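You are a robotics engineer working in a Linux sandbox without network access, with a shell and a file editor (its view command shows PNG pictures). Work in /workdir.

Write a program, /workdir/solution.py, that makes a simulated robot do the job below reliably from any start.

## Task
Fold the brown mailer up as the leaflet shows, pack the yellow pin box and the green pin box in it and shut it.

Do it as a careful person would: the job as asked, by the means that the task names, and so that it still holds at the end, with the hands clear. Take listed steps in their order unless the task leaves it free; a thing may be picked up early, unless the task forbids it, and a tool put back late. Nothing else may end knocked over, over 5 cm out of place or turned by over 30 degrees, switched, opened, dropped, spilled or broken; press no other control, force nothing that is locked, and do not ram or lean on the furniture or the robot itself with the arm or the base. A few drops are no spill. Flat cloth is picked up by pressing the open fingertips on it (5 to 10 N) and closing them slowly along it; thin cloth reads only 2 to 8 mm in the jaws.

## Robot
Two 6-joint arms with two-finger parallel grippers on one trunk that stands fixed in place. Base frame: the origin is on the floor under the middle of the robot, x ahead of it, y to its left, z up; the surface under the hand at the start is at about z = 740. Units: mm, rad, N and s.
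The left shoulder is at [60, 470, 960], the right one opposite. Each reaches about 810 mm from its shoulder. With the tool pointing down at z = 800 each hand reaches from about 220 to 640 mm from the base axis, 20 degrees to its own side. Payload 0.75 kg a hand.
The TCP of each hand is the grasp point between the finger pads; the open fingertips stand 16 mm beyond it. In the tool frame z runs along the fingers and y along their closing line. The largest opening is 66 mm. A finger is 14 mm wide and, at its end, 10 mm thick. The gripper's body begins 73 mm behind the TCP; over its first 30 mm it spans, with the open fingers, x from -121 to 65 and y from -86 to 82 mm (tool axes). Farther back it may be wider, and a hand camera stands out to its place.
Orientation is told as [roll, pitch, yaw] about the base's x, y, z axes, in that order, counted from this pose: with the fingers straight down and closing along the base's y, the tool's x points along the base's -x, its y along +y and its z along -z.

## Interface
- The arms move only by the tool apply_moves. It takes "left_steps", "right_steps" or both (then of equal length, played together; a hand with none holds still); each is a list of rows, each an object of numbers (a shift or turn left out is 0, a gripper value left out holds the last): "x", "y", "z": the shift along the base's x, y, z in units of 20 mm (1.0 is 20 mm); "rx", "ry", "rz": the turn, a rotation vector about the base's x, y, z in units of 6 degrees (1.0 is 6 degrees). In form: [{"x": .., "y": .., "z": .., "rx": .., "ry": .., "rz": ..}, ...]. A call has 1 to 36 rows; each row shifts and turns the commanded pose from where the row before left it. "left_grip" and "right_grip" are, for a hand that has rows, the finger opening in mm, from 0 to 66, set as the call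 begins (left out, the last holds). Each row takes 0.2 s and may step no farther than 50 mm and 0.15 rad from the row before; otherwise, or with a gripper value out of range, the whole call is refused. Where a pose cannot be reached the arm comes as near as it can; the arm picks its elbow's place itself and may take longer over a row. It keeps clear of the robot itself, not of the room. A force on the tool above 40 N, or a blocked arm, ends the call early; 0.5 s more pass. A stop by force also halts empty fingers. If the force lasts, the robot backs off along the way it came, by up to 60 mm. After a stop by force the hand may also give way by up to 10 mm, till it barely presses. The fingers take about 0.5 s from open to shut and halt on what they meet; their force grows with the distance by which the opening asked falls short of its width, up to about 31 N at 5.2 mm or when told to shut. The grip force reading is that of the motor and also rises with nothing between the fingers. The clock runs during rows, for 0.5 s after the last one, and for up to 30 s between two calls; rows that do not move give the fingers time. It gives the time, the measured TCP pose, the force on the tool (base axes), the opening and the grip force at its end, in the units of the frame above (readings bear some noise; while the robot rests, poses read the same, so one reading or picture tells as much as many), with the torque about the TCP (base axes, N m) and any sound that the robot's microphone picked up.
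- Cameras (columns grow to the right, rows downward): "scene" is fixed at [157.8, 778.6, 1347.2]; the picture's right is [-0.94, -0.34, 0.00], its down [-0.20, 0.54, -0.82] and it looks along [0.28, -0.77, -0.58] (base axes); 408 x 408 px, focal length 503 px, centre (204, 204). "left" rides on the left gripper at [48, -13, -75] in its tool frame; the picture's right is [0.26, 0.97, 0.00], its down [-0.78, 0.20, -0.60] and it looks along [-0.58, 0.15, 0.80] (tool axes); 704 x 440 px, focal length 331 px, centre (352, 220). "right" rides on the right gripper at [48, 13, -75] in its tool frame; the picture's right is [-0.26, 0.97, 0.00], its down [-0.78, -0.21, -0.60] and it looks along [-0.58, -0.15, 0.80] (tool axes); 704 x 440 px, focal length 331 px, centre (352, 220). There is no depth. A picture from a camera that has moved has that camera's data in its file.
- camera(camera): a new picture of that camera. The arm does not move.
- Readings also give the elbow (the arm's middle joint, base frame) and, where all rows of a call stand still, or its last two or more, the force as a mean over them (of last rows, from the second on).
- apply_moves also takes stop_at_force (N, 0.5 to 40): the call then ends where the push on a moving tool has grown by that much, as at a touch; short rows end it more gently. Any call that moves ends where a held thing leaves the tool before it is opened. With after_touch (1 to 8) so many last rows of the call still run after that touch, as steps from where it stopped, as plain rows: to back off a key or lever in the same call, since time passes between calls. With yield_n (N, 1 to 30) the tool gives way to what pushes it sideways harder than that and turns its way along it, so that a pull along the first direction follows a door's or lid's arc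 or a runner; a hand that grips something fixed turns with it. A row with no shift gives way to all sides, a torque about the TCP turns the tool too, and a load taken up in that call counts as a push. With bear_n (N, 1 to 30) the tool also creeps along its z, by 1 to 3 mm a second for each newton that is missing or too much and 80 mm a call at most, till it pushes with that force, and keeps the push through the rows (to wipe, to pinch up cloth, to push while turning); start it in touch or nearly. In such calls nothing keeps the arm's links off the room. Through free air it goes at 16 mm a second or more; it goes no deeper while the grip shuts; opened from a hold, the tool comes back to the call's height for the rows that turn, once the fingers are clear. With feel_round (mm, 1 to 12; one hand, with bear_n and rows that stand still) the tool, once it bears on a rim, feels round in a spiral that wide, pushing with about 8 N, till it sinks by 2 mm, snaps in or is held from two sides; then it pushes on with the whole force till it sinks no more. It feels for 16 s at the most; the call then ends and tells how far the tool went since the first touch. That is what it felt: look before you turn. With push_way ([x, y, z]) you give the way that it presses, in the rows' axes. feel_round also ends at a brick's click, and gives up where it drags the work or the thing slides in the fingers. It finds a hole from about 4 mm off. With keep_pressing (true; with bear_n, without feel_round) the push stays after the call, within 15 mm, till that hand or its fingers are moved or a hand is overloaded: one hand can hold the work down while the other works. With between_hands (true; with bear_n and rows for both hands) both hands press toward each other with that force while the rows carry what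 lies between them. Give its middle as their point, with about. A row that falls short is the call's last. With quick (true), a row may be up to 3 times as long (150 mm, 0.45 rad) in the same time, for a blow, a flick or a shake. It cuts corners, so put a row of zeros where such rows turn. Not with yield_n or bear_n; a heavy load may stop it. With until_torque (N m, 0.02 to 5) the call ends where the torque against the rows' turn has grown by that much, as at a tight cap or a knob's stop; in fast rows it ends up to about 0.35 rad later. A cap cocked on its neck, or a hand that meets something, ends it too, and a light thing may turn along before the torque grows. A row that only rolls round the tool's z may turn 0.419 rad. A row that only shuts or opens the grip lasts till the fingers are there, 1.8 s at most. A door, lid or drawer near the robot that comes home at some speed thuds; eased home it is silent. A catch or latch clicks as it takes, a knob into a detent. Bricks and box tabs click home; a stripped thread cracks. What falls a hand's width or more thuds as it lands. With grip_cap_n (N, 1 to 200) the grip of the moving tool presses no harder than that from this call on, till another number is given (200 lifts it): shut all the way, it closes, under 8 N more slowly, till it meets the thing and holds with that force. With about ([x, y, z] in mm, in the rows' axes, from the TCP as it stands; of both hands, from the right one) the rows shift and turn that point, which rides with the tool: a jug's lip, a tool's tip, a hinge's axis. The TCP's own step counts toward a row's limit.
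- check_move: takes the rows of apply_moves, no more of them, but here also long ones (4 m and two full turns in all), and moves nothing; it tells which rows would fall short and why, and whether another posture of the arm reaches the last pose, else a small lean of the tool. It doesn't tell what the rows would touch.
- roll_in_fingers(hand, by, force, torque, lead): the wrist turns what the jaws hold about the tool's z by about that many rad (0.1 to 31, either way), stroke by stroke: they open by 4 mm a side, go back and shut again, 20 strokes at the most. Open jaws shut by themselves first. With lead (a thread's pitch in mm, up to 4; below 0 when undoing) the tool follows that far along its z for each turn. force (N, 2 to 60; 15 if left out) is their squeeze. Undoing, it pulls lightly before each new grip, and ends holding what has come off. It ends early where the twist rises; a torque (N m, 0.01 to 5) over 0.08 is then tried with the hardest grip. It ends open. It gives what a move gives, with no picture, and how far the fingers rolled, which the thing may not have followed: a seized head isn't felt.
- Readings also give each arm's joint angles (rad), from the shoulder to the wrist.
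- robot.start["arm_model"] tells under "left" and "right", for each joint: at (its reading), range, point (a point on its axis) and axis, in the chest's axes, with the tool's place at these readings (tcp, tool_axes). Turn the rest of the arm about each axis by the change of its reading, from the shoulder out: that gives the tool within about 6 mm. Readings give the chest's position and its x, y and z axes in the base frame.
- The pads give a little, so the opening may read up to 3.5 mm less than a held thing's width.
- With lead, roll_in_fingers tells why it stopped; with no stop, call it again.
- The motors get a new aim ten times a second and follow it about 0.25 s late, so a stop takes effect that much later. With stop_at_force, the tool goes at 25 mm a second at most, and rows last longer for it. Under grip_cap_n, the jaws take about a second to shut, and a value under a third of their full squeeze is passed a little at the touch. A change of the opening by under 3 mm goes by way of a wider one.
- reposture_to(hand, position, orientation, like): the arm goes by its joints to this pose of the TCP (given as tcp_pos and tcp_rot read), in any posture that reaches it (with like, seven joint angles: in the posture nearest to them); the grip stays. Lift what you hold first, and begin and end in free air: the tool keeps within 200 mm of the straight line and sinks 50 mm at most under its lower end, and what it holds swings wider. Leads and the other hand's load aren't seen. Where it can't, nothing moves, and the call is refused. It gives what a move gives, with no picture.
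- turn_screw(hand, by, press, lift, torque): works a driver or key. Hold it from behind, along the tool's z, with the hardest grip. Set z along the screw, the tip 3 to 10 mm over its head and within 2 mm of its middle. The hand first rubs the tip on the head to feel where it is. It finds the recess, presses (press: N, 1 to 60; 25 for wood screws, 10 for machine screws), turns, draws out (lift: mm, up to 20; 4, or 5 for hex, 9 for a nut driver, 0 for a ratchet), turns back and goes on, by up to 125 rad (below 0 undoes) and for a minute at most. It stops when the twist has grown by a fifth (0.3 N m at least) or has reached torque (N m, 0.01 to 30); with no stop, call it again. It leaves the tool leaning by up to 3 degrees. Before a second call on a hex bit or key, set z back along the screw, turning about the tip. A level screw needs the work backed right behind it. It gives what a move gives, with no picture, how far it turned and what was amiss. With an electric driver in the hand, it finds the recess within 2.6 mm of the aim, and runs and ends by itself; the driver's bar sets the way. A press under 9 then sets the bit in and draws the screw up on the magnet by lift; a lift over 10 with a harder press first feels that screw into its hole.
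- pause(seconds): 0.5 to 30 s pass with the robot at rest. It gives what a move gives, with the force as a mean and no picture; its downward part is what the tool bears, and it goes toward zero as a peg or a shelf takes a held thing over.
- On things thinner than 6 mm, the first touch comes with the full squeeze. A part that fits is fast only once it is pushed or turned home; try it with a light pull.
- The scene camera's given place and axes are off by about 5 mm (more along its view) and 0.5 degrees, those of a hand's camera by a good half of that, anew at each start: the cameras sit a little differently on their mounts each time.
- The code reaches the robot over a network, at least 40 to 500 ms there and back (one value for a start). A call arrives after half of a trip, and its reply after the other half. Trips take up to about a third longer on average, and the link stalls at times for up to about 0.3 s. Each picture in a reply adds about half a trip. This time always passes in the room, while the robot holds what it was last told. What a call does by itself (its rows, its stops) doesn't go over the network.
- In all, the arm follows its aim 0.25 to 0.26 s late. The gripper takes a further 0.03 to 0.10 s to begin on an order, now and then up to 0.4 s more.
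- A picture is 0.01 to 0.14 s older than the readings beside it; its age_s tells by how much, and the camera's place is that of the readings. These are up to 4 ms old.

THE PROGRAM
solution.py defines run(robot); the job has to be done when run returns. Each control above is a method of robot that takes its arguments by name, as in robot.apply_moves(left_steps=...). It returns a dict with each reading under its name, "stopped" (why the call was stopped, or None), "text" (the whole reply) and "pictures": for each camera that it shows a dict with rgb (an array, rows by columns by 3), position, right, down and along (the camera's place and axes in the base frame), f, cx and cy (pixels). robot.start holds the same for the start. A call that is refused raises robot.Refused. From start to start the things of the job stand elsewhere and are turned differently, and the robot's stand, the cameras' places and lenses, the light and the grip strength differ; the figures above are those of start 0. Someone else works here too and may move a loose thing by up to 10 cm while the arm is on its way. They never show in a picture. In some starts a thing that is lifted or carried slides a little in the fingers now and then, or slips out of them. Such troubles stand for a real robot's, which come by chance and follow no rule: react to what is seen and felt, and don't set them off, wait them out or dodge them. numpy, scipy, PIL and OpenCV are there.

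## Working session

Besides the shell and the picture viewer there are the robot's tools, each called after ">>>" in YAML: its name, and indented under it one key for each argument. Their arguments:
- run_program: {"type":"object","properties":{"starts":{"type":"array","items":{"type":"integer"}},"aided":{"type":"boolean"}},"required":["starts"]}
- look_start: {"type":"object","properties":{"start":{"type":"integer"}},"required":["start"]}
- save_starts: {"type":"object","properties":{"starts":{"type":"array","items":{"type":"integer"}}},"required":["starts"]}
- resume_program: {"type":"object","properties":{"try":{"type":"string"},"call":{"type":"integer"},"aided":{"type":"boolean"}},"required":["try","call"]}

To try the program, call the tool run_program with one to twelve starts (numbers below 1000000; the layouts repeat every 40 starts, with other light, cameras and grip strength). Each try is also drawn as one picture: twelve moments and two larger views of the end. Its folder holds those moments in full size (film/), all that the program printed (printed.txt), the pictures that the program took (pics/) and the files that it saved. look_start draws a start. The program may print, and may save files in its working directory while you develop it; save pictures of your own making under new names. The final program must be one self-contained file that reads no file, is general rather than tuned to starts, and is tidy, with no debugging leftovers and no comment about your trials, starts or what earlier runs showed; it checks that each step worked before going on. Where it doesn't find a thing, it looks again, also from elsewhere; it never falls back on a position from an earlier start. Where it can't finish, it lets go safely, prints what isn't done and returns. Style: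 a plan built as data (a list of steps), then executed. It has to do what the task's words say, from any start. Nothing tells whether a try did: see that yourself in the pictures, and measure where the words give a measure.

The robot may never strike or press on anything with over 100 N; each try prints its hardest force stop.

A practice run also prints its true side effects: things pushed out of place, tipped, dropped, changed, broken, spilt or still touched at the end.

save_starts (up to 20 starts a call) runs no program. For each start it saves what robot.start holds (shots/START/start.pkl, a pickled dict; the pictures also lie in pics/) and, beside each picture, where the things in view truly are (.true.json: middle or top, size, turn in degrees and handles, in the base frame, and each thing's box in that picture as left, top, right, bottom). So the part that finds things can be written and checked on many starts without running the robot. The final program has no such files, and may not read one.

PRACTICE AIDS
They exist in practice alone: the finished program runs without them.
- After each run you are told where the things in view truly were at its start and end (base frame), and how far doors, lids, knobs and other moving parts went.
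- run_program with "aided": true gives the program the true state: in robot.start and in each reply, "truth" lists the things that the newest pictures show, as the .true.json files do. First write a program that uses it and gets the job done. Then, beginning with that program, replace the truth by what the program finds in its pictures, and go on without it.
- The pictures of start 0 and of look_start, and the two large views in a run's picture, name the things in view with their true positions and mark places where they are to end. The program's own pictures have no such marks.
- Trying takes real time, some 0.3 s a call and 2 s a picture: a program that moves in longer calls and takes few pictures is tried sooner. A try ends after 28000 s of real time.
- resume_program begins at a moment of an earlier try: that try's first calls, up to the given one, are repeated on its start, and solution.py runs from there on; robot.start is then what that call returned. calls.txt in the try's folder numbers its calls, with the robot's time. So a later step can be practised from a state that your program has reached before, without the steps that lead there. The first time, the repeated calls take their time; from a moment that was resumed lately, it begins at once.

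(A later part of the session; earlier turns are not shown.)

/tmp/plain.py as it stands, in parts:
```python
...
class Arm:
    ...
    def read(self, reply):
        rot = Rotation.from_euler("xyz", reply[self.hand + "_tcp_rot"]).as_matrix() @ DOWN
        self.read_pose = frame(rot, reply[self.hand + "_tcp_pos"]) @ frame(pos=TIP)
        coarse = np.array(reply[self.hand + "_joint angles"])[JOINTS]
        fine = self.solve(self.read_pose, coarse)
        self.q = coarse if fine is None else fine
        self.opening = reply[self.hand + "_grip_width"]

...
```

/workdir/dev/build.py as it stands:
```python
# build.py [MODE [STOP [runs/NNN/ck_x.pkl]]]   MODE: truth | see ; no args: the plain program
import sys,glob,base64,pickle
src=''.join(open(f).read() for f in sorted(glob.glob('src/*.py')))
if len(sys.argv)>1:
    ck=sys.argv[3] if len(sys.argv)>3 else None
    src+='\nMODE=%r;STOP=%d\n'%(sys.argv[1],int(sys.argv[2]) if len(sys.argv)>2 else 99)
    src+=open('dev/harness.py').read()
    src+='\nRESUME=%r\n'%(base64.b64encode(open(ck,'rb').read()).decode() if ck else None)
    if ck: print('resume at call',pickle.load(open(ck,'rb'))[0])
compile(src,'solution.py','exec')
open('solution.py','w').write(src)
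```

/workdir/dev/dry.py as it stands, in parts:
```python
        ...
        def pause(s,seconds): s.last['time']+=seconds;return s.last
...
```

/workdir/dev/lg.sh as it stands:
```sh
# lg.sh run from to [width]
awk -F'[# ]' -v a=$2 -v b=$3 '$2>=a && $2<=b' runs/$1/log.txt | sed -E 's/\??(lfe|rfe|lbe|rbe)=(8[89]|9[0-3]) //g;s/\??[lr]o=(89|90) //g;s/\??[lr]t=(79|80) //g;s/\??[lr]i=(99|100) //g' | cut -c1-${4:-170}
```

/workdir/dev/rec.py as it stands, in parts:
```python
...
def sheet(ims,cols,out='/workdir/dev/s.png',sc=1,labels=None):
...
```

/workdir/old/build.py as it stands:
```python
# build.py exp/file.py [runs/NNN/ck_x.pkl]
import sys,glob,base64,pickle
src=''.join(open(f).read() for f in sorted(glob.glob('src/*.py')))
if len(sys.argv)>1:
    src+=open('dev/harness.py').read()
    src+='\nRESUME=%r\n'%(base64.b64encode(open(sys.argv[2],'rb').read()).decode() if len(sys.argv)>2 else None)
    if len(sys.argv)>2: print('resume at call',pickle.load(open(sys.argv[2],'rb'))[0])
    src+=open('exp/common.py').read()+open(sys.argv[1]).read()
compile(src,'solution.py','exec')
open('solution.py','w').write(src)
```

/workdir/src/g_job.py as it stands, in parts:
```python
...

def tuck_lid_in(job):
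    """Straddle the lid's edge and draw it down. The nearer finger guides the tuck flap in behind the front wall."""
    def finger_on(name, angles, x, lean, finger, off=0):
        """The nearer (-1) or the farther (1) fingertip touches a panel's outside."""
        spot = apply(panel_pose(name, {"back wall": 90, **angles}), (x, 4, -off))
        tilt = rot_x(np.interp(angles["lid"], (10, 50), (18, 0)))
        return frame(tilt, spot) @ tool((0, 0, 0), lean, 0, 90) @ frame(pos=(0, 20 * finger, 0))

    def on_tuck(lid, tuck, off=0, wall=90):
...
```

```bash
cd /workdir && f() { bash dev/lg.sh $1 $2 $3 | sed -e 's/?*lo=.*ri=[0-9]*//;s/lw=.*rw=[0-9]*//;s/tuck_lid_in/t/' | cut -c1-190; echo; }; f 064_start46 365 379; f 064_start44 368 399;
```

```text
#365 t:1434 R(70,2,180) e(0,-2,-0) F(3,4,6) w40 | ?F=90 B=87 T=58  M=(349,-18,741)/2/0
#366 t:1434 R(71,3,183) e(1,-1,2) F(-19,-20,-4) w40 | ?F=90 B=87 T=58  M=(349,-18,741)/2/0
#367 t:1434 R(69,3,176) e(-1,-2,-5) F(8,5,5) w40 | ?F=90 B=87 T=58  M=(349,-18,741)/2/0
#368 t:1434 R(71,5,182) e(0,1,1) F(-8,-7,1) w40 | ?F=90 B=87 T=58  M=(349,-18,741)/2/0
#369 t:1439 R(-13,7,120) e(-3,3,4) F(1,3,9) w40 | F=90 B=91 L=40 T=96  M=(349,-18,741)/2/0
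#370 t:1442 L(75,18,39) e(0,2,-1) F(-12,11,7) w0 | F=90 B=91 L=41 T=96  M=(349,-18,741)/2/0
#371 t:1443 L(63,16,39) e(3,1,-1) F(17,-10,-10) w0 | F=90 B=91 L=41 T=96  M=(349,-18,741)/2/0
#372 t:1447 L(62,14,41) e(-1,-1,2) F(-1,5,6) w0 R(-7,6,108) e(2,2,5) F(-9,-12,6) w41 | F=90 B=91 L=34 T=117  M=(350,-19,742)/3/0
#373 t:1447 L(63,15,40) e(0,-1,0) F(11,-8,2) w0 R(-11,6,100) e(3,2,6) F(-3,-2,9) w42 | F=90 B=91 L=41 T=117  M=(350,-19,741)/3/0
#374 t:1447 L(64,16,40) e(0,0,0) F(-8,6,4) w0 R(-17,6,86) e(1,2,3) F(0,9,10) w41 | F=90 B=91 L=55 T=117  M=(351,-18,741)/3/0
#375 t:1447 L(63,16,40) e(0,0,0) F(13,-8,-0) w0 R(-20,7,77) e(3,3,8) F(-3,3,13) w42 | F=90 B=91 L=62 T=117  M=(351,-18,741)/3/0
#376 t:1450 R(-31,6,70) e(1,2,8) F(-13,-17,11) w43 | F=90 B=91 L=77 T=100  M=(347,-19,741)/4/0
#377 STOP stopped in row 4 (right hand): the held thing left the tool; the comma
#377 t:1451 L(65,15,39) e(0,0,0) F(8,-5,-2) w0 R(-28,8,93) e(0,0,0) F(2,4,6) w40 | F=90 B=91 L=74 T=102  M=(348,-20,741)/4/0
#378 t:1451 L(84,169,38) e(-4,-1,-1) F(12,-7,-10) w0 R(-30,2,105) e(-1,-2,-7) F(1,1,-7) w40 | F=90 B=91 L=74 T=102  M=(348,-20,741)/4/0
#379 observe:950 L(-12,217,139) e(1,1,-1) F(11,-4,-3) w66 R(-30,-213,134) e(-3,2,-6) F(12,6,-6) w66 | ?F=90 ?B=91 ?L=74 ?T=102  M=(348,-20,741)/4/0

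#368 let_front_go:1092 L(-54,51,31) e(-2,4,-7) F(2,-2,3) w24 | F=90 B=87 ?T=57  M=(350,-12,741)/1/0
#369 let_front_go:1093 L(-46,141,120) e(-1,1,-0) F(9,-10,-6) w24 | ?F=90 ?B=87 T=57  M=(348,-10,741)/1/0
#370 observe:950 L(-18,215,140) e(0,0,0) F(10,-7,-6) w66 R(-23,-213,139) e(0,2,-1) F(13,4,-3) w66 | ?F=90 ?B=87 ?T=57  M=(348,-10,741)/1/0
#372 fit err (0.7,0.4) -0.1 q0.94 
#373 t:1434 R(65,2,176) e(-2,-2,-4) F(-8,-8,1) w40 | ?F=90 B=87 T=57  M=(348,-10,741)/1/0
#374 t:1434 R(68,5,181) e(0,0,0) F(-15,-16,-3) w40 | ?F=90 B=87 T=57  M=(348,-10,741)/1/0
#375 t:1439 R(-12,5,119) e(-2,1,3) F(1,3,7) w40 | F=90 B=91 L=41 T=93  M=(349,-10,741)/1/0
#376 t:1442 L(73,15,39) e(-2,0,-1) F(-11,10,6) w0 | F=90 B=91 L=42 T=92  M=(349,-10,741)/1/0
#377 t:1443 L(64,16,40) e(4,0,1) F(16,-11,-10) w0 | F=90 B=91 L=42 T=92  M=(349,-11,741)/1/0
#378 t:1447 L(62,15,40) e(-1,0,1) F(-1,4,5) w0 R(-9,5,108) e(0,1,5) F(-15,-20,5) w41 | F=90 B=91 L=45 T=117  M=(349,-11,741)/1/0
#379 t:1447 L(63,15,40) e(0,0,0) F(13,-5,-9) w0 R(-15,5,97) e(-1,1,3) F(-2,6,10) w41 | F=90 B=91 L=53 T=117  M=(349,-11,741)/2/0
#380 t:1447 L(63,15,41) e(0,-1,1) F(15,-9,-8) w0 R(-18,4,84) e(0,0,2) F(-1,7,9) w41 | F=90 B=91 L=59 T=117  M=(351,-11,741)/3/0
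#381 t:1447 L(62,15,39) e(-1,0,-1) F(3,-1,5) w0 R(-19,2,69) e(4,-2,0) F(-2,2,8) w46 | F=90 B=91 L=67 T=117  M=(349,-12,741)/3/0
#382 t:1450 R(-29,4,73) e(3,0,11) F(-13,-20,12) w45 | F=90 B=91 L=73 T=105  M=(343,-10,741)/2/0
#383 STOP stopped in row 4 (right hand): the held thing left the tool; the comma
#383 t:1451 L(65,15,36) e(0,0,0) F(9,-7,-3) w0 R(-26,6,95) e(0,0,0) F(4,7,5) w40 | F=90 B=91 L=66 T=105  M=(344,-10,741)/2/0
#384 t:1451 L(87,170,39) e(-1,-1,-0) F(12,-5,-10) w0 R(-30,7,112) e(-1,3,-1) F(-4,-9,-6) w40 | F=90 B=91 L=66 T=105  M=(344,-10,741)/2/0
#385 observe:950 L(-16,214,140) e(1,-1,-0) F(11,-5,-4) w66 R(-26,-220,129) e(-2,-5,-11) F(12,5,-5) w66 | ?F=90 ?B=91 ?L=66 ?T=105  M=(344,-10,741)/2/0
#387 fit err (-0.8,-0.9) -0.2 q0.96 
#388 t:1434 R(-46,0,75) e(-2,-4,-0) F(-4,-9,7) w40 | F=90 B=91 L=72 T=103  M=(345,-10,741)/2/0
#389 t:1434 R(-45,3,75) e(-1,-1,-1) F(-7,-19,2) w40 | F=90 B=91 L=72 T=103  M=(345,-10,741)/2/0
#390 t:1439 R(-31,4,69) e(1,0,1) F(3,7,8) w40 | F=90 B=91 L=74 T=102  M=(346,-9,741)/2/0
#391 t:1442 L(76,18,40) e(0,2,0) F(-12,10,7) w0 | F=90 B=91 L=75 T=101  M=(346,-10,741)/2/0
#392 t:1443 L(63,17,40) e(3,1,1) F(16,-11,-10) w0 | F=90 B=91 L=76 T=101  M=(344,-10,741)/3/0
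#393 t:1447 L(63,16,40) e(0,0,0) F(-7,11,8) w0 R(-12,4,103) e(-3,0,0) F(-17,-22,3) w41 | F=90 B=91 L=51 T=117  M=(343,-9,742)/3/0
#394 t:1447 L(63,15,40) e(0,0,0) F(13,-5,-9) w0 R(-17,4,92) e(-3,0,-2) F(-2,6,8) w40 | F=90 B=91 L=59 T=117  M=(344,-9,741)/3/0
#395 t:1447 L(63,15,40) e(0,0,0) F(17,-8,-9) w0 R(-20,3,85) e(-2,-1,3) F(4,18,1) w41 | F=90 B=91 L=64 T=117  M=(344,-9,741)/4/0
#396 t:1447 L(63,15,40) e(0,0,1) F(5,1,-6) w0 R(-24,2,67) e(-1,-2,-2) F(-2,3,7) w40 | F=90 B=91 L=75 T=112  M=(345,-10,742)/4/0
#397 t:1450 R(-33,3,61) e(-1,-1,-1) F(-14,-20,3) w40 | F=89 B=91 L=86 T=93  M=(341,-10,741)/3/0
#398 t:1451 L(87,169,39) e(-1,-1,-1) F(12,-6,-10) w0 R(-26,5,114) e(2,1,1) F(-1,-1,-7) w40 | F=89 B=91 L=86 T=93  M=(341,-10,741)/3/0
#399 observe:950 L(-14,215,139) e(0,0,-1) F(11,-4,-4) w66 R(-27,-215,139) e(-1,-1,-1) F(12,6,-5) w66 | ?F=89 ?B=91 ?L=86 ?T=93  M=(341,-10,741)/3/0
```

```bash
cd /workdir && bash dev/lg.sh 064_start40 118 207 | cut -c1-190 | grep -v "let_front\|observe:"; cat dev/rec.py
```

```text
#118 crease_front:1258 R(-114,23,3) e(0,-1,2) F(-14,-23,7) w0 | F=14 B=83 L=-4 lbe=-22 ?rbe=-19 lw=-15 M=(415,-19,741)/0/0
#119 crease_front:1262 R(-82,24,36) e(1,0,-1) F(-2,5,-5) w0 | F=59 B=83 L=-4 lbe=-22 ?rbe=-19 lw=-15 M=(420,-17,743)/0/1
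#120 crease_front:1262 R(-57,23,42) e(1,-1,-0) F(-12,-16,6) w0 | F=91 B=83 L=-4 lbe=-22 rbe=-19 lw=-15 M=(421,-17,741)/1/0
#121 crease_front:1262 R(-36,23,34) e(1,-1,-1) F(-11,-17,8) w0 | F=123 B=83 L=-4 lbe=-22 rbe=-19 lw=-15 M=(421,-17,741)/1/0
#122 crease_front:1262 R(-26,23,25) e(-2,-1,3) F(-14,-21,16) w0 | F=140 B=83 L=-4 lfe=-13 rfe=-10 lbe=-22 rbe=-19 lw=-15 M=(421,-17,741)/1/0
#123 insist:1152 R(-22,25,22) e(0,1,2) F(-19,-30,18) w0 | F=146 B=83 L=-4 lfe=-27 rfe=-25 lbe=-22 rbe=-19 lw=-15 M=(423,-16,741)/1/0
#125 crease_front:1265 R(-80,28,92) e(-4,4,17) F(-1,-5,-9) w0 | F=80 B=82 L=-4 lfe=-11 rfe=-10 lbe=-22 rbe=-19 lw=-15 M=(445,-11,741)/9/0
#126 crease_front:1267 R(-109,-147,114) e(-4,3,14) F(8,13,-4) w0 | F=80 B=82 L=-4 lfe=-11 rfe=-10 lbe=-22 ?rbe=-19 lw=-15 M=(445,-11,741)/9/0
#127 lift_off:1068 L(34,166,96) e(18,-9,32) F(12,-5,-9) w3 | F=80 B=82 L=-4 lfe=-11 rfe=-10 lbe=-22 ?rbe=-19 lw=-15 M=(446,-12,741)/8/0
#130 fit err (0.2,-0.2) 0.0 q0.93 
#131 slide:1022 L(1,131,45) e(16,-9,30) F(-8,8,6) w0 R(-18,-137,28) e(-4,2,13) F(-13,-5,6) w0 | ?F=80 ?B=82 ?L=-4 lfe=-11 rfe=-10 lbe=-22 rbe=-19 lw=-15 M=(446,-12,741)/8
#132 slide:1023 L(-3,135,29) e(13,-4,22) F(-6,5,5) w0 R(-24,-142,10) e(-10,-2,3) F(-13,-5,7) w0 | ?F=80 ?B=82 ?L=-4 lfe=-11 rfe=-10 lbe=-22 rbe=-19 lw=-15 M=(446,-12,741)
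#133 slide:1024 L(-26,130,21) e(4,-6,14) F(6,-4,-1) w0 R(-82,-142,7) e(-14,-2,-0) F(14,4,-6) w0 | F=79 ?B=82 ?L=-4 lfe=-11 rfe=-10 lbe=-22 rbe=-19 lw=-15 M=(429,-18,742)/
#134 slide:1027 L(1,131,86) e(16,-8,29) F(0,-1,-10) w0 R(-19,-139,69) e(-4,1,11) F(-4,-2,-9) w0 | ?F=79 ?B=82 ?L=-4 lfe=-11 rfe=-10 lbe=-22 rbe=-19 lw=-15 M=(429,-18,742)
#137 fit err (-0.2,-0.0) -0.2 q0.94 
#138 slide:1022 L(0,132,43) e(16,-7,28) F(-9,6,7) w0 R(-19,-139,25) e(-4,0,10) F(-11,-6,6) w0 | ?F=79 ?B=82 ?L=-4 lfe=-11 rfe=-10 lbe=-22 rbe=-19 lw=-15 M=(429,-18,742)/2
#139 slide:1023 L(-2,136,30) e(13,-3,22) F(2,-1,5) w0 R(-22,-143,9) e(-7,-4,2) F(-10,-4,7) w0 | ?F=79 ?B=82 ?L=-4 lfe=-11 rfe=-10 lbe=-22 rbe=-19 lw=-15 M=(429,-18,742)/2
#140 slide:1024 L(-24,134,19) e(4,-3,12) F(7,-2,-2) w0 R(-43,-145,7) e(-9,-3,-0) F(15,3,-3) w0 | ?F=79 ?B=82 ?L=-4 lfe=-11 rfe=-10 lbe=-22 rbe=-19 lw=-15 M=(422,-19,742)/
#141 slide:1027 L(1,131,86) e(16,-9,28) F(-1,-1,-9) w0 R(-19,-139,66) e(-4,0,9) F(-4,-1,-9) w0 | ?F=79 ?B=82 ?L=-4 lfe=-11 rfe=-10 lbe=-22 rbe=-19 lw=-15 M=(422,-19,742)/
#144 fit err (-0.3,-0.7) -0.4 q0.93 
#145 hold_back:1102 R(63,-165,105) e(-3,0,7) F(-14,-5,4) w48 | ?F=79 ?B=82 L=-4 lfe=-11 rfe=-10 ?lbe=-22 rbe=-19 lw=-15 M=(422,-19,742)/0/0
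#146 hold_back:1103 R(50,-73,74) e(-2,-1,4) F(-1,-1,4) w48 | F=79 B=81 L=-4 ?lfe=-11 rfe=-10 ?lbe=-22 rbe=-19 lw=-15 M=(420,-19,741)/-1/0
#147 hold_back:1103 R(52,-71,73) e(0,1,3) F(-12,-7,6) w48 | F=79 B=81 L=-4 ?lfe=-11 rfe=-10 ?lbe=-22 rbe=-19 lw=-15 M=(420,-19,742)/-1/0
#148 hold_back:1103 R(51,-71,72) e(-1,1,2) F(-13,-5,6) w48 | F=79 B=81 L=-4 ?lfe=-11 rfe=-10 ?lbe=-22 rbe=-19 lw=-15 M=(420,-19,742)/-1/0
#149 hold_back:1103 R(52,-72,70) e(0,0,0) F(-12,-6,5) w48 | F=79 B=81 L=-4 ?lfe=-11 rfe=-10 ?lbe=-22 rbe=-19 lw=-15 M=(420,-19,742)/-1/0
#150 hold_back:1104 R(53,-71,71) e(1,1,1) F(-14,-6,7) w2 | F=79 B=90 ?lfe=-11 rfe=-10 ?lbe=-22 rbe=-19 lw=-15 M=(424,-21,742)/-1/0
#151 hold_back:1105 R(52,-71,71) e(0,1,1) F(9,5,7) w2 | F=79 B=91 ?lfe=-11 rfe=-10 ?lbe=-22 rbe=-19 lw=-15 M=(423,-21,742)/0/0
#153 fit err (1.4,-2.2) -0.2 q0.90 
#154 fold_ear:1304 L(147,165,84) e(15,-5,29) F(-16,3,6) w44 | ?F=79 B=92 ?lfe=-11 rfe=-10 lbe=-22 rbe=-19 lw=-15 M=(423,-21,742)/0/0
#155 fold_ear:1305 L(149,106,60) e(16,-4,30) F(-19,8,9) w44 | ?F=79 B=92 L=-2 ?lfe=-11 rfe=-10 lbe=-22 rbe=-19 lw=-15 M=(423,-21,742)/0/0
#156 fold_ear:1307 L(76,80,53) e(24,7,23) F(-12,15,8) w44 | ?F=79 B=93 L=-3 ?lfe=-11 rfe=-10 rbe=-19 lw=-23 M=(421,-24,742)/1/0
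#157 fold_ear:1308 L(71,74,52) e(19,1,22) F(-6,10,5) w0 | ?F=79 B=91 L=-2 ?lfe=-11 rfe=-10 lbe=-9 rbe=-19 lw=-23 rw=-2 M=(429,-23,742)/-3/0
#158 get_clear:1695 L(69,70,53) e(16,-3,23) F(-12,6,6) w24 R(48,-71,65) e(-1,-3,-5) F(6,1,3) w26 | ?F=79 B=86 L=-4 ?lfe=-11 rfe=-10 lbe=-8 rbe=-19 lw=-20 rw=-2 M=(415,-32
#159 get_clear:1704 L(83,112,103) e(17,-7,28) F(15,-6,-11) w24 | ?F=79 B=79 L=-4 ?lfe=-11 rfe=-10 rbe=-15 lw=-18 rw=-2 M=(431,15,778)/-4/13
#160 get_clear:1704 L(82,185,146) e(15,-5,26) F(15,-5,-10) w24 | ?F=79 B=75 L=-4 ?lfe=-11 ?rfe=-10 lbe=8 rbe=-15 ro=-2 lw=-21 rw=-2 M=(443,96,800)/-7/30
#161 get_clear:1704 R(45,-120,90) e(-2,0,2) F(14,6,-9) w26 | ?F=79 B=79 L=-4 ?lfe=-11 rfe=-6 rbe=-15 lw=-14 rw=-2 M=(402,55,743)/4/1
#162 get_clear:1704 R(46,-189,119) e(0,1,-1) F(15,4,-9) w26 | ?F=79 B=79 L=-4 ?lfe=-11 ?rfe=-6 rbe=-15 lw=-14 rw=-2 M=(402,55,742)/4/0
#165 fit err (-0.9,-0.2) -0.0 q0.96 
#165 fit err (-0.2,-0.1) -0.1 q0.96 
#166 slide:1022 L(-1,134,42) e(15,-5,27) F(-4,3,7) w0 R(-15,-137,15) e(0,2,-0) F(-11,-8,6) w0 | ?F=79 ?B=79 ?L=-4 lfe=-10 rfe=-6 rbe=-15 lw=-14 rw=-2 M=(402,55,742)/4/0
#167 slide:1023 L(-4,136,26) e(11,-4,19) F(3,0,6) w0 R(-16,-138,8) e(-2,1,0) F(0,2,11) w0 | ?F=79 ?B=79 ?L=-4 lfe=-10 rfe=-6 rbe=-15 lw=-14 rw=-2 M=(402,55,742)/4/0
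#168 slide:1024 L(10,58,26) e(9,-6,19) F(-8,8,7) w0 R(-18,-214,7) e(-2,1,-0) F(10,10,2) w0 | ?F=79 ?B=79 ?L=-4 lfe=-10 rfe=-6 rbe=-15 lw=-14 rw=-2 M=(402,-15,742)/5/0
#169 slide:1027 L(-3,133,79) e(12,-6,22) F(0,0,-8) w0 R(-16,-141,56) e(-1,-2,-1) F(0,1,-9) w0 | ?F=79 ?B=79 ?L=-4 lfe=-10 rfe=-6 rbe=-15 lw=-14 rw=-2 M=(402,-17,742)/5/0
#172 fit err (-1.2,-0.9) -0.0 q0.98 
#173 slide:1022 L(-1,133,38) e(15,-6,23) F(-5,5,6) w0 R(-15,-139,13) e(-1,0,-2) F(-11,-6,7) w0 | ?F=79 ?B=79 ?L=-4 lfe=-10 rfe=-6 rbe=-15 lw=-14 rw=-2 M=(402,-17,742)/5/0
#174 slide:1023 L(-5,137,24) e(11,-3,17) F(3,0,6) w0 R(-15,-139,7) e(0,0,-1) F(-2,0,11) w0 | ?F=79 ?B=79 ?L=-4 lfe=-10 rfe=-6 rbe=-15 lw=-14 rw=-2 M=(403,-16,742)/5/0
#175 slide:1024 L(24,135,24) e(16,-1,17) F(-10,6,6) w0 R(-15,-142,7) e(0,0,-0) F(8,9,2) w0 | ?F=79 ?B=79 ?L=-4 lfe=-10 rfe=-6 rbe=-15 lw=-14 rw=-2 M=(403,-19,742)/5/0
#176 slide:1027 L(-2,134,77) e(13,-6,20) F(1,0,-10) w0 R(-12,-139,59) e(3,0,2) F(6,4,-9) w0 | ?F=79 ?B=79 ?L=-4 lfe=-10 rfe=-6 rbe=-15 lw=-14 rw=-2 M=(403,-21,742)/5/0
#179 fit err (-1.1,-0.4) -0.1 q0.97 
#180 slide:1022 L(-4,134,36) e(12,-6,21) F(-8,8,8) w0 R(-16,-141,14) e(-1,-1,-1) F(-11,-6,7) w0 | ?F=79 ?B=79 ?L=-4 lfe=-10 rfe=-6 rbe=-15 lw=-14 rw=-2 M=(403,-21,742)/5/
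#181 slide:1023 L(-6,138,21) e(9,-2,14) F(1,0,5) w0 R(-15,-141,7) e(-1,-1,-0) F(-10,-7,15) w0 | ?F=79 ?B=79 ?L=-4 lfe=-10 rfe=-6 rbe=-15 lw=-14 rw=-2 M=(403,-20,742)/5/0
#182 slide:1024 L(21,140,23) e(13,1,16) F(-10,6,6) w0 R(-16,-138,7) e(0,0,-0) F(12,0,8) w0 | ?F=79 ?B=79 ?L=-4 lfe=-10 rfe=-6 rbe=-15 lw=-14 rw=-2 M=(403,-18,742)/5/0
#183 slide:1027 L(-3,135,78) e(12,-5,20) F(0,0,-9) w0 R(-17,-139,56) e(-2,0,-1) F(-4,-1,-9) w0 | ?F=79 ?B=79 ?L=-4 lfe=-10 rfe=-6 rbe=-15 lw=-14 rw=-2 M=(402,-18,742)/4/0
#186 fit err (-1.0,-0.5) 0.0 q0.96 
#187 slide:1022 L(-5,132,38) e(11,-7,23) F(0,1,6) w0 R(-15,-141,16) e(-1,-2,1) F(-11,-7,6) w0 | ?F=79 ?B=79 ?L=-4 lfe=-10 rfe=-6 rbe=-15 lw=-14 rw=-2 M=(402,-18,742)/4/0
#188 slide:1023 L(-9,138,20) e(6,-2,13) F(2,0,6) w0 R(-15,-141,7) e(-1,-1,-0) F(-11,-8,15) w0 | ?F=79 ?B=79 ?L=-4 lfe=-10 rfe=-6 rbe=-15 lw=-14 rw=-2 M=(403,-16,742)/4/0
#189 slide:1024 L(19,137,21) e(12,1,14) F(-11,7,6) w0 R(-15,-142,7) e(-1,0,-1) F(-8,2,11) w0 | ?F=79 ?B=79 ?L=-4 lfe=-10 rfe=-6 rbe=-15 lw=-14 rw=-2 M=(403,-17,742)/5/0
#190 slide:1027 L(-6,133,74) e(9,-6,17) F(0,0,-9) w0 R(-14,-139,59) e(1,1,2) F(6,4,-8) w0 | ?F=79 ?B=79 ?L=-4 lfe=-10 rfe=-6 rbe=-15 lw=-14 rw=-2 M=(402,-18,742)/4/0
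#193 fit err (-0.2,-1.1) 0.0 q0.96 
#194 slide:1022 L(-6,136,32) e(9,-4,17) F(-7,7,7) w0 R(-14,-139,15) e(0,1,0) F(-11,-5,7) w0 | ?F=79 ?B=79 ?L=-4 lfe=-10 rfe=-6 rbe=-15 lw=-14 rw=-2 M=(402,-18,742)/4/0
#195 slide:1023 L(-12,139,17) e(4,0,10) F(2,0,6) w0 R(-15,-139,7) e(0,1,-0) F(-4,-1,12) w0 | ?F=79 ?B=79 ?L=-4 lfe=-10 rfe=-6 rbe=-15 lw=-14 rw=-2 M=(403,-18,742)/5/0
#196 slide:1024 L(16,138,18) e(9,1,11) F(-10,6,5) w0 R(-15,-140,7) e(0,1,-0) F(12,10,4) w0 | ?F=79 ?B=79 ?L=-4 lfe=-10 rfe=-6 rbe=-15 lw=-14 rw=-2 M=(402,-19,742)/5/0
#197 slide:1027 L(-8,135,73) e(7,-4,16) F(2,-2,-10) w0 R(-15,-140,56) e(0,-1,-1) F(-4,-2,-8) w0 | ?F=79 ?B=79 ?L=-4 lfe=-10 rfe=-6 rbe=-15 lw=-14 rw=-2 M=(402,-21,742)/4/
#200 fit err (-0.9,-0.8) 0.1 q0.94 
#201 slide:1022 L(-10,137,28) e(5,-2,13) F(-7,7,6) w0 R(-16,-139,15) e(-1,1,0) F(-10,-6,6) w0 | ?F=79 ?B=79 ?L=-4 lfe=-10 rfe=-6 rbe=-15 lw=-14 rw=-2 M=(402,-21,742)/4/0
#202 slide:1023 L(-12,139,14) e(4,0,7) F(0,2,6) w0 R(-16,-140,7) e(-1,0,-0) F(-6,-3,12) w0 | ?F=79 ?B=79 ?L=-4 lfe=-10 rfe=-6 rbe=-15 lw=-14 rw=-2 M=(402,-21,742)/5/0
#203 slide:1024 L(13,144,14) e(5,4,7) F(-11,6,6) w0 R(-15,-138,7) e(-1,0,-0) F(-12,-8,13) w0 | ?F=79 ?B=79 ?L=-4 lfe=-10 rfe=-6 rbe=-15 lw=-14 rw=-2 M=(403,-19,741)/5/0
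#204 slide:1027 L(-11,136,68) e(4,-3,10) F(-1,-1,-9) w0 R(-16,-140,57) e(-1,-1,-0) F(1,1,-10) w0 | ?F=79 ?B=79 ?L=-4 lfe=-10 rfe=-6 rbe=-15 lw=-14 rw=-2 M=(403,-19,742)/4
#207 fit err (-0.7,-1.2) 0.1 q0.94 
# exec(open('dev/rec.py').read()) -> load(run) gives records with real View objects
import sys,pickle,glob,zlib,time,os,json
exec(compile(''.join(open(f).read() for f in sorted(glob.glob('/workdir/src/*.py'))),'/tmp/plain.py','exec'))
open('/tmp/plain.py','w').write(''.join(open(f).read() for f in sorted(glob.glob('/workdir/src/*.py'))))
np.set_printoptions(precision=1,suppress=True,linewidth=200)
_h=open('/workdir/dev/harness.py').read()
exec(_h[_h.index('SHORT ='):_h.index('def caller')]);exec(_h[_h.index('def fmt'):_h.index('JOB = None')])
def index(run):
    f=run+'/index.pkl'
    if not os.path.exists(f):
        pickle.dump({zlib.crc32(np.ascontiguousarray(cv2.imread(p)[...,::-1]).tobytes()):p for p in sorted(glob.glob(run+'/pics/*.png'))},open(f,'wb'))
    return pickle.load(open(f,'rb'))
CASTS={}
class Rec:
    def __init__(s,d,idx,run): s.__dict__.update(d);s.idx=idx;s.states=d['views'];del s.views;s.run=run
    def get(s):
        arms={}
        for h,d in s.arms.items(): a=arms[h]=Arm.__new__(Arm);a.__dict__.update(d)
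        out=[]
        for d in s.states:
            v=View.__new__(View);v.__dict__.update(d);v.file=s.idx[d['sum']];v.arm=arms.get(d['hand'])
            v.name=d.get('name',d['hand']);v.casts=d.get('casts') or CASTS.setdefault(s.run,{})
            v.take(np.ascontiguousarray(cv2.imread(v.file)[...,::-1]));out.append(v)
        return out
    @property
    def tbox(s): return s.shift@true_box(s)
    @property
    def tang(s): return {**s.angles,**true_angles(s)}
def load(run,kind=None):
    run=run if '/' in run else '/workdir/runs/'+run;idx=index(run)
    return [Rec(d,idx,run) for d in map(pickle.loads,pickle.load(open(run+'/records.pkl','rb'))) if kind in(None,d['kind'])]
def draw(v,box,angles,col=(0,255,0),im=None):
    im=v.rgb[...,::-1].copy() if im is None else im;C=inverse(v.pose)@box
    for n,c in PANELS.items():
        P=apply(C@panel_pose(n,angles),np.c_[c,np.full(len(c),1.5)])
        if P[:,2].min()>5: cv2.polylines(im,[np.round(v.project(P)*16).astype(np.int32)],True,col,1,cv2.LINE_AA,4)
    return im
def sheet(ims,cols,out='/workdir/dev/s.png',sc=1,labels=None):
    ims=[cv2.resize(i[::-1,::-1] if i.shape[1]==704 else i,None,fx=sc,fy=sc,interpolation=cv2.INTER_AREA) for i in ims]
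    H=max(i.shape[0] for i in ims);W=max(i.shape[1] for i in ims);S=np.zeros((-(-len(ims)//cols)*H,cols*W,3),np.uint8)
    for k,i in enumerate(ims):
        if i.ndim==2: i=np.dstack([i]*3)
        i=i.copy()
        if labels: cv2.putText(i,str(labels[k]),(4,14),0,.5,(0,255,255),1)
        S[k//cols*H:k//cols*H+i.shape[0],k%cols*W:k%cols*W+i.shape[1]]=i
    cv2.imwrite(out,S)
def shot(S):
    st=pickle.load(open(f'/workdir/shots/{S}/start.pkl','rb'));arms={h:Arm(st,h) for h in HANDS}
    T={t['name']:t for c in('scene','left','right') for t in json.load(open(f'/workdir/shots/{S}/pics/000_{c}.true.json'))['things']}
    m=T['brown mailer'];box=frame(rot_z((m['yaw']+180)%180-90),[*m['centre'][:2],740])
    pins={n:frame(rot_z(T[n+' pin box']['yaw']),[*T[n+' pin box']['centre'][:2],740]) for n in('yellow','green')}
    return st,arms,T,box,pins
```

```bash
cd /workdir && ls runs/064_start40; sed -n 121,128p runs/064_start40/calls.txt | cut -c1-400; bash dev/lg.sh 064_start40 103 117 | cut -c1-170
```

```text
brief.txt
calls.txt
ck_00.pkl
ck_01.pkl
ck_02.pkl
ck_03.pkl
ck_04.pkl
ck_05.pkl
ck_06.pkl
ck_07.pkl
ck_08.pkl
ck_09.pkl
ck_10.pkl
ck_11.pkl
ck_12.pkl
ck_13.pkl
ck_14.pkl
ck_15.pkl
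ck_16.pkl
ck_17.pkl
ck_18.pkl
film
film.png
log.txt
pics
printed.txt
records.pkl
solution.py
121 234.3 s apply_moves
122 235.8 s apply_moves
123 237.1 s apply_moves
124 263.3 s pause
125 266.4 s apply_moves
126 269.6 s apply_moves
127 271.5 s apply_moves
128 275.8 s apply_moves
#103 press_down:1061 L(18,85,9) e(1,-1,0) F(3,-3,16) w3 | B=83 L=-4 lbe=-22 ?rbe=-19 lw=-15 M=(411,-21,741)/0/0
#104 fit err (-0.0,-0.4) -0.3 q0.89 
#105 fold_front_wall:1279 R(-104,-150,101) e(1,0,1) F(-9,-12,-1) w0 | B=83 L=-4 lbe=-22 ?rbe=-19 lw=-15 M=(411,-21,741)/0/0
#106 pry:1129 R(-124,51,40) e(1,-1,0) F(-10,-25,2) w0 | B=83 L=-4 lbe=-22 rbe=-19 lw=-15 M=(411,-21,741)/0/0
#107 pry:1130 R(-124,52,3) e(-1,0,-1) F(-1,-3,8) w0 | B=83 L=-4 lbe=-22 ?rbe=-19 lw=-15 M=(411,-21,741)/0/0
#108 pry:1131 R(-124,52,3) e(-2,0,5) F(-16,-33,15) w0 | B=83 L=-4 lbe=-22 ?rbe=-19 lw=-15 M=(411,-21,741)/0/0
#109 pry:1132 R(-116,50,3) e(-1,-2,0) F(-21,-29,10) w0 | B=83 L=-4 lbe=-22 ?rbe=-19 lw=-15 M=(411,-21,741)/0/0
#110 pry:1136 R(-113,52,14) e(0,0,-4) F(-10,-4,-11) w0 | F=11 B=83 L=-4 lbe=-22 ?rbe=-19 lw=-15 M=(411,-20,742)/-1/0
#111 pry:1137 R(-100,51,37) e(-1,-1,-5) F(-13,-10,2) w0 | F=38 B=83 L=-4 lbe=-22 ?rbe=-19 lw=-15 M=(415,-19,742)/0/0
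#112 pry:1139 R(-115,54,65) e(1,2,3) F(0,0,-8) w0 | F=14 B=83 L=-4 lbe=-22 rbe=-19 lw=-15 M=(416,-19,741)/0/0
#113 fold_front_wall:1281 R(-106,-148,101) e(-1,2,1) F(10,13,-3) w0 | F=14 B=83 L=-4 lbe=-22 ?rbe=-19 lw=-15 M=(416,-19,741)/0/0
#114 observe:950 R(-18,-216,140) e(-1,-1,-0) F(-14,-3,0) w66 | F=14 B=83 L=-4 lbe=-22 ?rbe=-19 lw=-15 M=(416,-19,741)/0/0
#115 fit err (-0.0,0.0) -0.7 q0.91 
#116 crease_front:1253 R(-124,23,34) e(-1,-1,-2) F(-8,-19,3) w0 | F=14 B=83 L=-4 lbe=-22 ?rbe=-19 lw=-15 M=(415,-19,741)/0/0
#117 crease_front:1254 R(-121,24,3) e(0,0,2) F(-8,-15,10) w0 | F=14 B=83 L=-4 lbe=-22 ?rbe=-19 lw=-15 M=(415,-19,741)/0/0
```

```bash
cd /workdir && cat > solution.py <<'E'
def run(robot):
    r = robot.start
    print({k: r[k] for k in ("left_force", "right_force", "left_tcp_pos", "right_tcp_pos")})
    r = robot.pause(seconds=25)
    print({k: v for k, v in r.items() if k not in ("pictures", "truth", "text") and "joint" not in k and "chest" not in k and "elbow" not in k})
E
```

```text
(no output)
```

>>> resume_program:
  try: "064_start40"
  call: 123
  aided: true

```text
start 40: the program ran to its end; ended at 261 s after 1 calls; force stops 0; side effects: pin mailer is still touched; pin mailer front is still touched; pin mailer left front ear is still touched; picture: runs/065_start40/film.png
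truly, at the start (base frame, mm): brown mailer middle [300.0, 71.0, 741.0], turned -81.0 degrees; yellow pin box middle [385.0, 315.0, 748.0], turned -108.0 degrees; brown mailer inside top [304.0, 72.0, 743.0], turned -81.0 degrees; green pin box middle [259.0, -239.0, 748.0], turned -54.0 degrees; brown mailer right wall top middle [322.0, -79.0, 741.0], turned to -0.0 degrees (shut 90.0, open 0.0); brown mailer right inner wall middle [327.0, -109.0, 741.0], turned to -0.0 degrees (shut 90.0, open 0.0); brown mailer right outer wall middle [318.0, -49.0, 741.0], turned to -0.0 degrees (shut 90.0, open 0.0); brown mailer right back ear middle [393.0, -29.0, 741.0], turned to 0.0 degrees (shut 90.0, open 0.0); brown mailer right front ear middle [240.0, -52.0, 741.0], turned to -0.0 degrees (shut 90.0, open 0.0); brown mailer right lid wing middle [470.0, -6.0, 741.0], turned to 0.0 degrees (shut 90.0, open 0.0); brown mailer back wall middle [378.0, 83.0, 741.0], turned to -0.0 degrees (shut 90.0, open 0.0); brown mailer front wall middle [222.0, 59.0, 741.0], turned to 0.0 degrees (shut 90.0, open 0.0); brown mailer lid middle [454.0, 94.0, 741.0], turned to -0.0 degrees (shut 90.0, open 0.0); brown mailer left inner wall middle [273.0, 251.0, 741.0], turned to -0.0 degrees (shut 90.0, open 0.0); brown mailer left wall top middle [277.0, 221.0, 741.0], turned to -0.0 degrees (shut 90.0, open 0.0); brown mailer left back ear middle [360.0, 194.0, 741.0], turned to 0.0 degrees (shut 90.0, open 0.0)
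truly, at the end (base frame, mm): brown mailer middle [436.0, -11.0, 741.0], turned -85.0 degrees; yellow pin box middle [385.0, 315.0, 748.0], turned -108.0 degrees; brown mailer inside top [440.0, -11.0, 743.0], turned -85.0 degrees; brown mailer front wall middle [405.0, -14.0, 760.0], turned to 136.7 degrees (shut 90.0, open 0.0); brown mailer left outer wall middle [426.0, 109.0, 742.0], turned to 0.4 degrees (shut 90.0, open 0.0); brown mailer left wall top middle [424.0, 140.0, 742.0], turned to 0.5 degrees (shut 90.0, open 0.0); brown mailer left back ear middle [491.0, 104.0, 766.0], turned to -21.6 degrees (shut 90.0, open 0.0); brown mailer left inner wall middle [421.0, 170.0, 742.0], turned to 0.1 degrees (shut 90.0, open 0.0); brown mailer back wall middle [492.0, -7.0, 769.0], turned to 81.7 degrees (shut 90.0, open 0.0); brown mailer left lid wing middle [506.0, 96.0, 843.0], turned to -14.3 degrees (shut 90.0, open 0.0); brown mailer lid middle [510.0, -5.0, 844.0], turned to -7.8 degrees (shut 90.0, open 0.0); brown mailer right back ear middle [508.0, -117.0, 766.0], turned to -19.0 degrees (shut 90.0, open 0.0); brown mailer right lid wing middle [518.0, -107.0, 845.0], turned to 0.8 degrees (shut 90.0, open 0.0); brown mailer tuck flap middle [530.0, -4.0, 915.0], turned to 0.1 degrees (shut 90.0, open 0.0); leaflet middle [706.0, 121.0, 873.0], turned -88.0 degrees
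truly, parts that move: brown mailer right wall top turns from 90 (shut) to 0 (open) degrees: -0 at the start, -0 to 0.7 on the way, 0.7 at the end; brown mailer right inner wall turns from 90 (shut) to 0 (open) degrees: -0 at the start, -0 to -0 on the way, -0 at the end; brown mailer right outer wall turns from 90 (shut) to 0 (open) degrees: -0 at the start, -0.1 to -0 on the way, -0 at the end; brown mailer right back ear turns from 90 (shut) to 0 (open) degrees: 0 at the start, -38.3 to 0 on the way, -19 at the end; brown mailer right front ear turns from 90 (shut) to 0 (open) degrees: -0 at the start, -4.1 to 0.1 on the way, -4.1 at the end; brown mailer right lid wing turns from 90 (shut) to 0 (open) degrees: 0 at the start, -32.4 to 59 on the way, 0.8 at the end; brown mailer back wall turns from 90 (shut) to 0 (open) degrees: -0 at the start, -0 to 150.3 on the way, 81.7 at the end; brown mailer front wall turns from 90 (shut) to 0 (open) degrees: 0 at the start, 0 to 136.7 on the way, 136.7 at the end
{'left_force': [-1.0, 3.1, 17.9], 'right_force': [-15.3, -22.9, 14.7], 'left_tcp_pos': [436.1, 88.9, 754.2], 'right_tcp_pos': [383.6, 11.1, 774.9]}
{'stopped': None, 'time': 260.8, 'left_tcp_pos': [436.9, 89.8, 754.0], 'left_tcp_rot': [0.018, -0.885, -1.54], 'left_force': [2.2, 3.4, 19.0], 'left_mean force': [0.93, 2.8, 18.81], 'left_ft_torque': [-0.18, 0.08, 0.12], 'left_grip_width': 2.6, 'left_grasp_force': 0.1, 'right_tcp_pos': [386.0, 12.5, 774.1], 'right_tcp_rot': [0.426, -0.087, -1.304], 'right_force': [-7.5, -7.0, 11.2], 'right_mean force': [-10.94, -13.83, 12.63], 'right_ft_torque': [-0.21, -0.03, -0.16], 'right_grip_width': 0.0, 'right_grasp_force': 25.0}
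```

```bash
cd /workdir && python dev/build.py see; cat > /tmp/t.py <<'E'
exec(open('dev/rec.py').read())
run='/workdir/runs/064_start48'
fs=sorted(glob.glob(run+'/pics/*.png'));print([os.path.basename(f) for f in fs[:16]])
sheet([cv2.imread(f) for f in fs if 'scene' not in f][2:10],4,sc=.5,labels=[os.path.basename(f) for f in fs if 'scene' not in f][2:10])
E
python /tmp/t.py
```

```text
['000_left.png', '000_right.png', '000_scene.png', '002_left.png', '003_right.png', '006_left.png', '007_right.png', '009_left.png', '010_right.png', '013_left.png', '014_right.png', '022_scene.png', '023_left.png', '024_right.png', '026_left.png', '027_right.png']
```

View /workdir/dev/s.png

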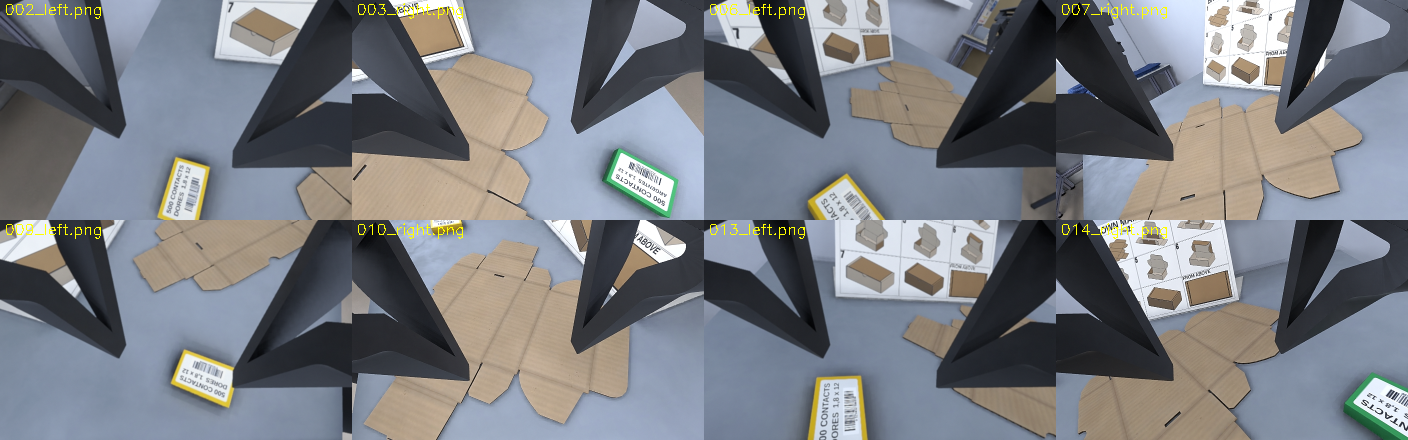

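```bash
cd /workdir && sed -n 75,229p src/c_vision.py
```

```text
def find_edges(view, image, points, along, outward, reach, blocked=None, least=1.5):
    """Look for a fall of the image's value across model edges, given in the camera's frame.

    Returns which samples found one, the pixels found and the edges' normals in the picture.
    """
    pixels, normal = edge_normals(view, points, along, outward)
    span = np.arange(-reach - 2, reach + 2.01, 0.5)
    line = pixels[:, None] + normal[:, None] * span[None, :, None]
    fall = -ndimage.gaussian_filter1d(view.sample(image, line), 2, axis=1, order=1, mode="nearest", truncate=2.5)
    if blocked is not None:
        fall[view.sample(blocked, line, 1, 0) > 0] = np.nan
    rows, middle = np.arange(len(points)), len(span) // 2
    best = np.nan_to_num(fall[:, 3:-3], nan=-1e9).argmax(1) + 3
    before, peak, after = fall[rows, best - 1], fall[rows, best], fall[rows, best + 1]
    seen = np.isfinite(fall[:, middle]) & (points[:, 2] > 15)
    found = seen & (peak > least) & (peak >= before) & (peak >= after)
    shift = span[best] + np.nan_to_num(0.25 * (before - after) / np.minimum(before - 2 * peak + after, -1e-6))
    return seen, found, pixels + normal * shift[:, None], normal


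def edge_terms(view, points, targets, normal):
    """Pixel errors of edge points, and how they change with a small move of the camera in its own frame."""
    error = ((targets - view.project(points)) * normal).sum(1)
    depth = np.maximum(points[:, 2:], 1.0)
    pull = view.focal / depth * np.c_[normal, -(normal * points[:, :2]).sum(1, keepdims=True) / depth]
    return error, np.c_[-pull, np.cross(pull, points)]


def nudged(pose, step):
    return pose @ frame(turn(step[3:]), step[:3])


# ------------------------------------------------------------------ the flat blank

TABLE, CARD = 740.0, 3.0        # the table's height and the card's thickness
# Left half of the blank's outline. The mailer's frame lies on the table under the middle of the base,
# with x toward the lid and y to the left.
HALF_OUTLINE = np.array([
    (-106.3, 10), (-106.3, 89.8), (-104.3, 89.8), (-103, 112), (-88.3, 137.2), (-56, 137.2), (-53, 134), (-53, 93),
    (-51.5, 93), (-51.5, 148.2), (-48.9, 148.2), (-45.8, 208.1), (-8, 208.1), (-8, 210.5), (8, 210.5), (8, 208.1),
    (45.8, 208.1), (48.9, 148.2), (51.5, 148.2), (51.5, 93), (53, 93), (53, 134), (56, 137.2), (88.3, 137.2),
    (103, 112), (104.3, 89.8), (106.6, 89.8), (106.6, 82.7), (110, 82.7), (111.5, 89), (116.8, 100.7), (129, 112.9),
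    (141.5, 122.1), (151.7, 128.1), (184.2, 128.1), (200.1, 82.8), (206, 82.8), (206, 77.5), (236, 77.6),
    (244.8, 75), (251.6, 69), (255.8, 60.4), (255.8, 0)])
OUTLINE = np.vstack([HALF_OUTLINE, (HALF_OUTLINE * [1, -1])[-2::-1]])


def outline_samples():
    """Points on the blank's free edges, with their outward normals."""
    points, normals = [], []
    for a, b in zip(OUTLINE, OUTLINE[1:]):
        length = np.linalg.norm(b - a)
        slit = 50 < abs(a[0]) < 54 and a[0] == b[0]
        if length > 6 and not slit:
            for s in np.arange(2, length - 1.9, 3):
                points.append(a + (b - a) * s / length)
                normals.append([(a[1] - b[1]) / length, (b[0] - a[0]) / length])
    return np.array(points), np.array(normals)


def fit_blank(view, camera, reaches):
    """Refine the camera's pose in the mailer's frame on the flat blank's outline.

    Returns the pose, its information matrix, and how many of the edge samples in view agree with it.
    """
    flat, normals = outline_samples()
    zero = np.zeros(len(flat))
    blocked = view.own_fingers()
    for reach in reaches:
        facing = ((camera[:2, 3] - flat) * normals).sum(1) > 0
        model = np.c_[flat, np.where(facing, 0, CARD)]
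        rot = camera[:3, :3]
        seen, found, targets, normal = find_edges(
            view, view.warm, apply(inverse(camera), model), np.c_[normals[:, 1], -normals[:, 0], zero] @ rot,
            np.c_[normals, zero] @ rot, reach, blocked)
        if found.sum() < 30:
            return camera, np.zeros((6, 6)), 0, seen.sum()
        scale = max(reach / 6, 0.5)
        damping = np.diag([1e-2] * 3 + [1e3] * 3) * (4 * scale ** 2 if reach > 8 else 0.01)
        for _ in range(4):
            error, jac = edge_terms(view, apply(inverse(camera), model[found]), targets[found], normal[found])
            weight = 1 / (1 + (error / scale) ** 2)
            info = jac.T @ (jac * weight[:, None])
            camera = nudged(camera, np.linalg.solve(info + damping, jac.T @ (weight * error)))
    return camera, info / 9, int((abs(error) < 1.2).sum()), seen.sum()


def fit_fingers(views):
    """Where the hand camera is in the fingertip frame, from the fingers' outline: pose and information matrix."""
    view = views[0]
    light = np.minimum(np.max([v.light for v in views], 0), 110)
    points, along, outward = [], [], []
    for side in (1, -1):
        y = side * view.opening / 2
        for first, way, spots, out in (
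                ((-2, y, 1), (1, 0, 0), np.arange(2, 8.1, 0.5), (0, 0, 1)),
                ((-2, y, 1), (-0.42, side * 0.138, -1), np.arange(2, 15), (-1, 0, 0)),
                ((8, y + side * 1.7, 1), (0.176, side * 0.54, -1), np.arange(2, 15), (1, 0, 0))):
            points += [np.add(first, np.multiply(way, s)) for s in spots]
            along += [way] * len(spots)
            outward += [out] * len(spots)
    points, along, outward = np.array(points), np.array(along, float), np.array(outward, float)
    camera = view.on_tool
    for reach in (22, 14, 8, 4, 3):
        rot = camera[:3, :3]
        _, found, targets, normal = find_edges(view, -light, apply(inverse(camera), points), along @ rot,
                                               outward @ rot, reach)
        for _ in range(4):
            error, jac = edge_terms(view, apply(inverse(camera), points[found]), targets[found], normal[found])
            weight = 1 / (1 + (error / max(reach / 4, 0.7)) ** 2)
            info = jac.T @ (jac * weight[:, None])
            step = np.linalg.solve(info[:3, :3] + 0.01 * np.eye(3), (jac.T @ (weight * error))[:3])
            camera = nudged(camera, np.r_[step, 0, 0, 0])
    good = (abs(error) < 1.5).sum() > 0.7 * len(points)
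    return camera, info / 30 * good


def calibrate(arms, blank, sightings, fingers):
    """Solve for both arms' joint offsets and camera mounts and the blank's pose; returns that pose.

    sightings: (view, camera pose in the mailer's frame, information); fingers: per hand, fit_fingers' result.
    """
    spread = np.r_[np.tile(np.r_[0.04, 0.004, 0.004, 0.07, 0.05, 0.07, 2.5, 2.5, 2.5, 0.006, 0.006, 0.006], 2),
                   100, 100, 3, 1]
    x = np.r_[np.zeros(24), 0, 0, 0, 0]
    for k, hand in enumerate(HANDS):
        x[12 * k:12 * k + 12] = np.r_[arms[hand].offset, gap(np.eye(4), arms[hand].mount)]
    floor = np.diag([0.4] * 3 + [0.0015] * 3) ** 2
    for round_ in range(7):
        lhs, rhs = np.diag(spread ** -2), -x / spread ** 2
        place = moved(blank, np.r_[x[24:27], 0, 0, x[27]])
        for k, hand in enumerate(HANDS):
            arms[hand].offset = x[12 * k:12 * k + 6].copy()
            arms[hand].mount = nudged(np.eye(4), x[12 * k + 6:12 * k + 12])
        for view, camera, info in sightings:
            k = 12 * HANDS.index(view.arm.hand)
            pose, (tip, arm_jac, _) = view.pose, view.arm.forward(view.q + view.arm.offset)
            to_camera = np.kron(np.eye(2), pose[:3, :3].T)
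            lever = np.eye(6)
            lever[:3, 3:] = -skew(pose[:3, 3] - tip[:3, 3])
            jac = np.zeros((6, 28))
            jac[:, k:k + 6], jac[:, k + 6:k + 12] = to_camera @ lever @ arm_jac, np.eye(6)
            jac[:, 24:] = -to_camera @ np.c_[np.eye(6)[:, :3], np.r_[np.cross(UP, pose[:3, 3] - place[:3, 3]), UP]]
            error = to_camera @ gap(pose, place @ camera)
            weight = np.linalg.inv(np.linalg.inv(info) + floor)
            if round_ > 2:
                weight /= 1 + error @ weight @ error / 30
            lhs, rhs = lhs + jac.T @ weight @ jac, rhs + jac.T @ weight @ error
        for hand, (view, camera, info) in fingers.items():
            part = slice(12 * HANDS.index(hand) + 6, 12 * HANDS.index(hand) + 12)
            lhs[part, part] += info
            rhs[part] += info @ gap(np.eye(4), inverse(view.on_tool @ arms[hand].mount) @ camera)
        x += np.linalg.solve(lhs, rhs)
    return place
```

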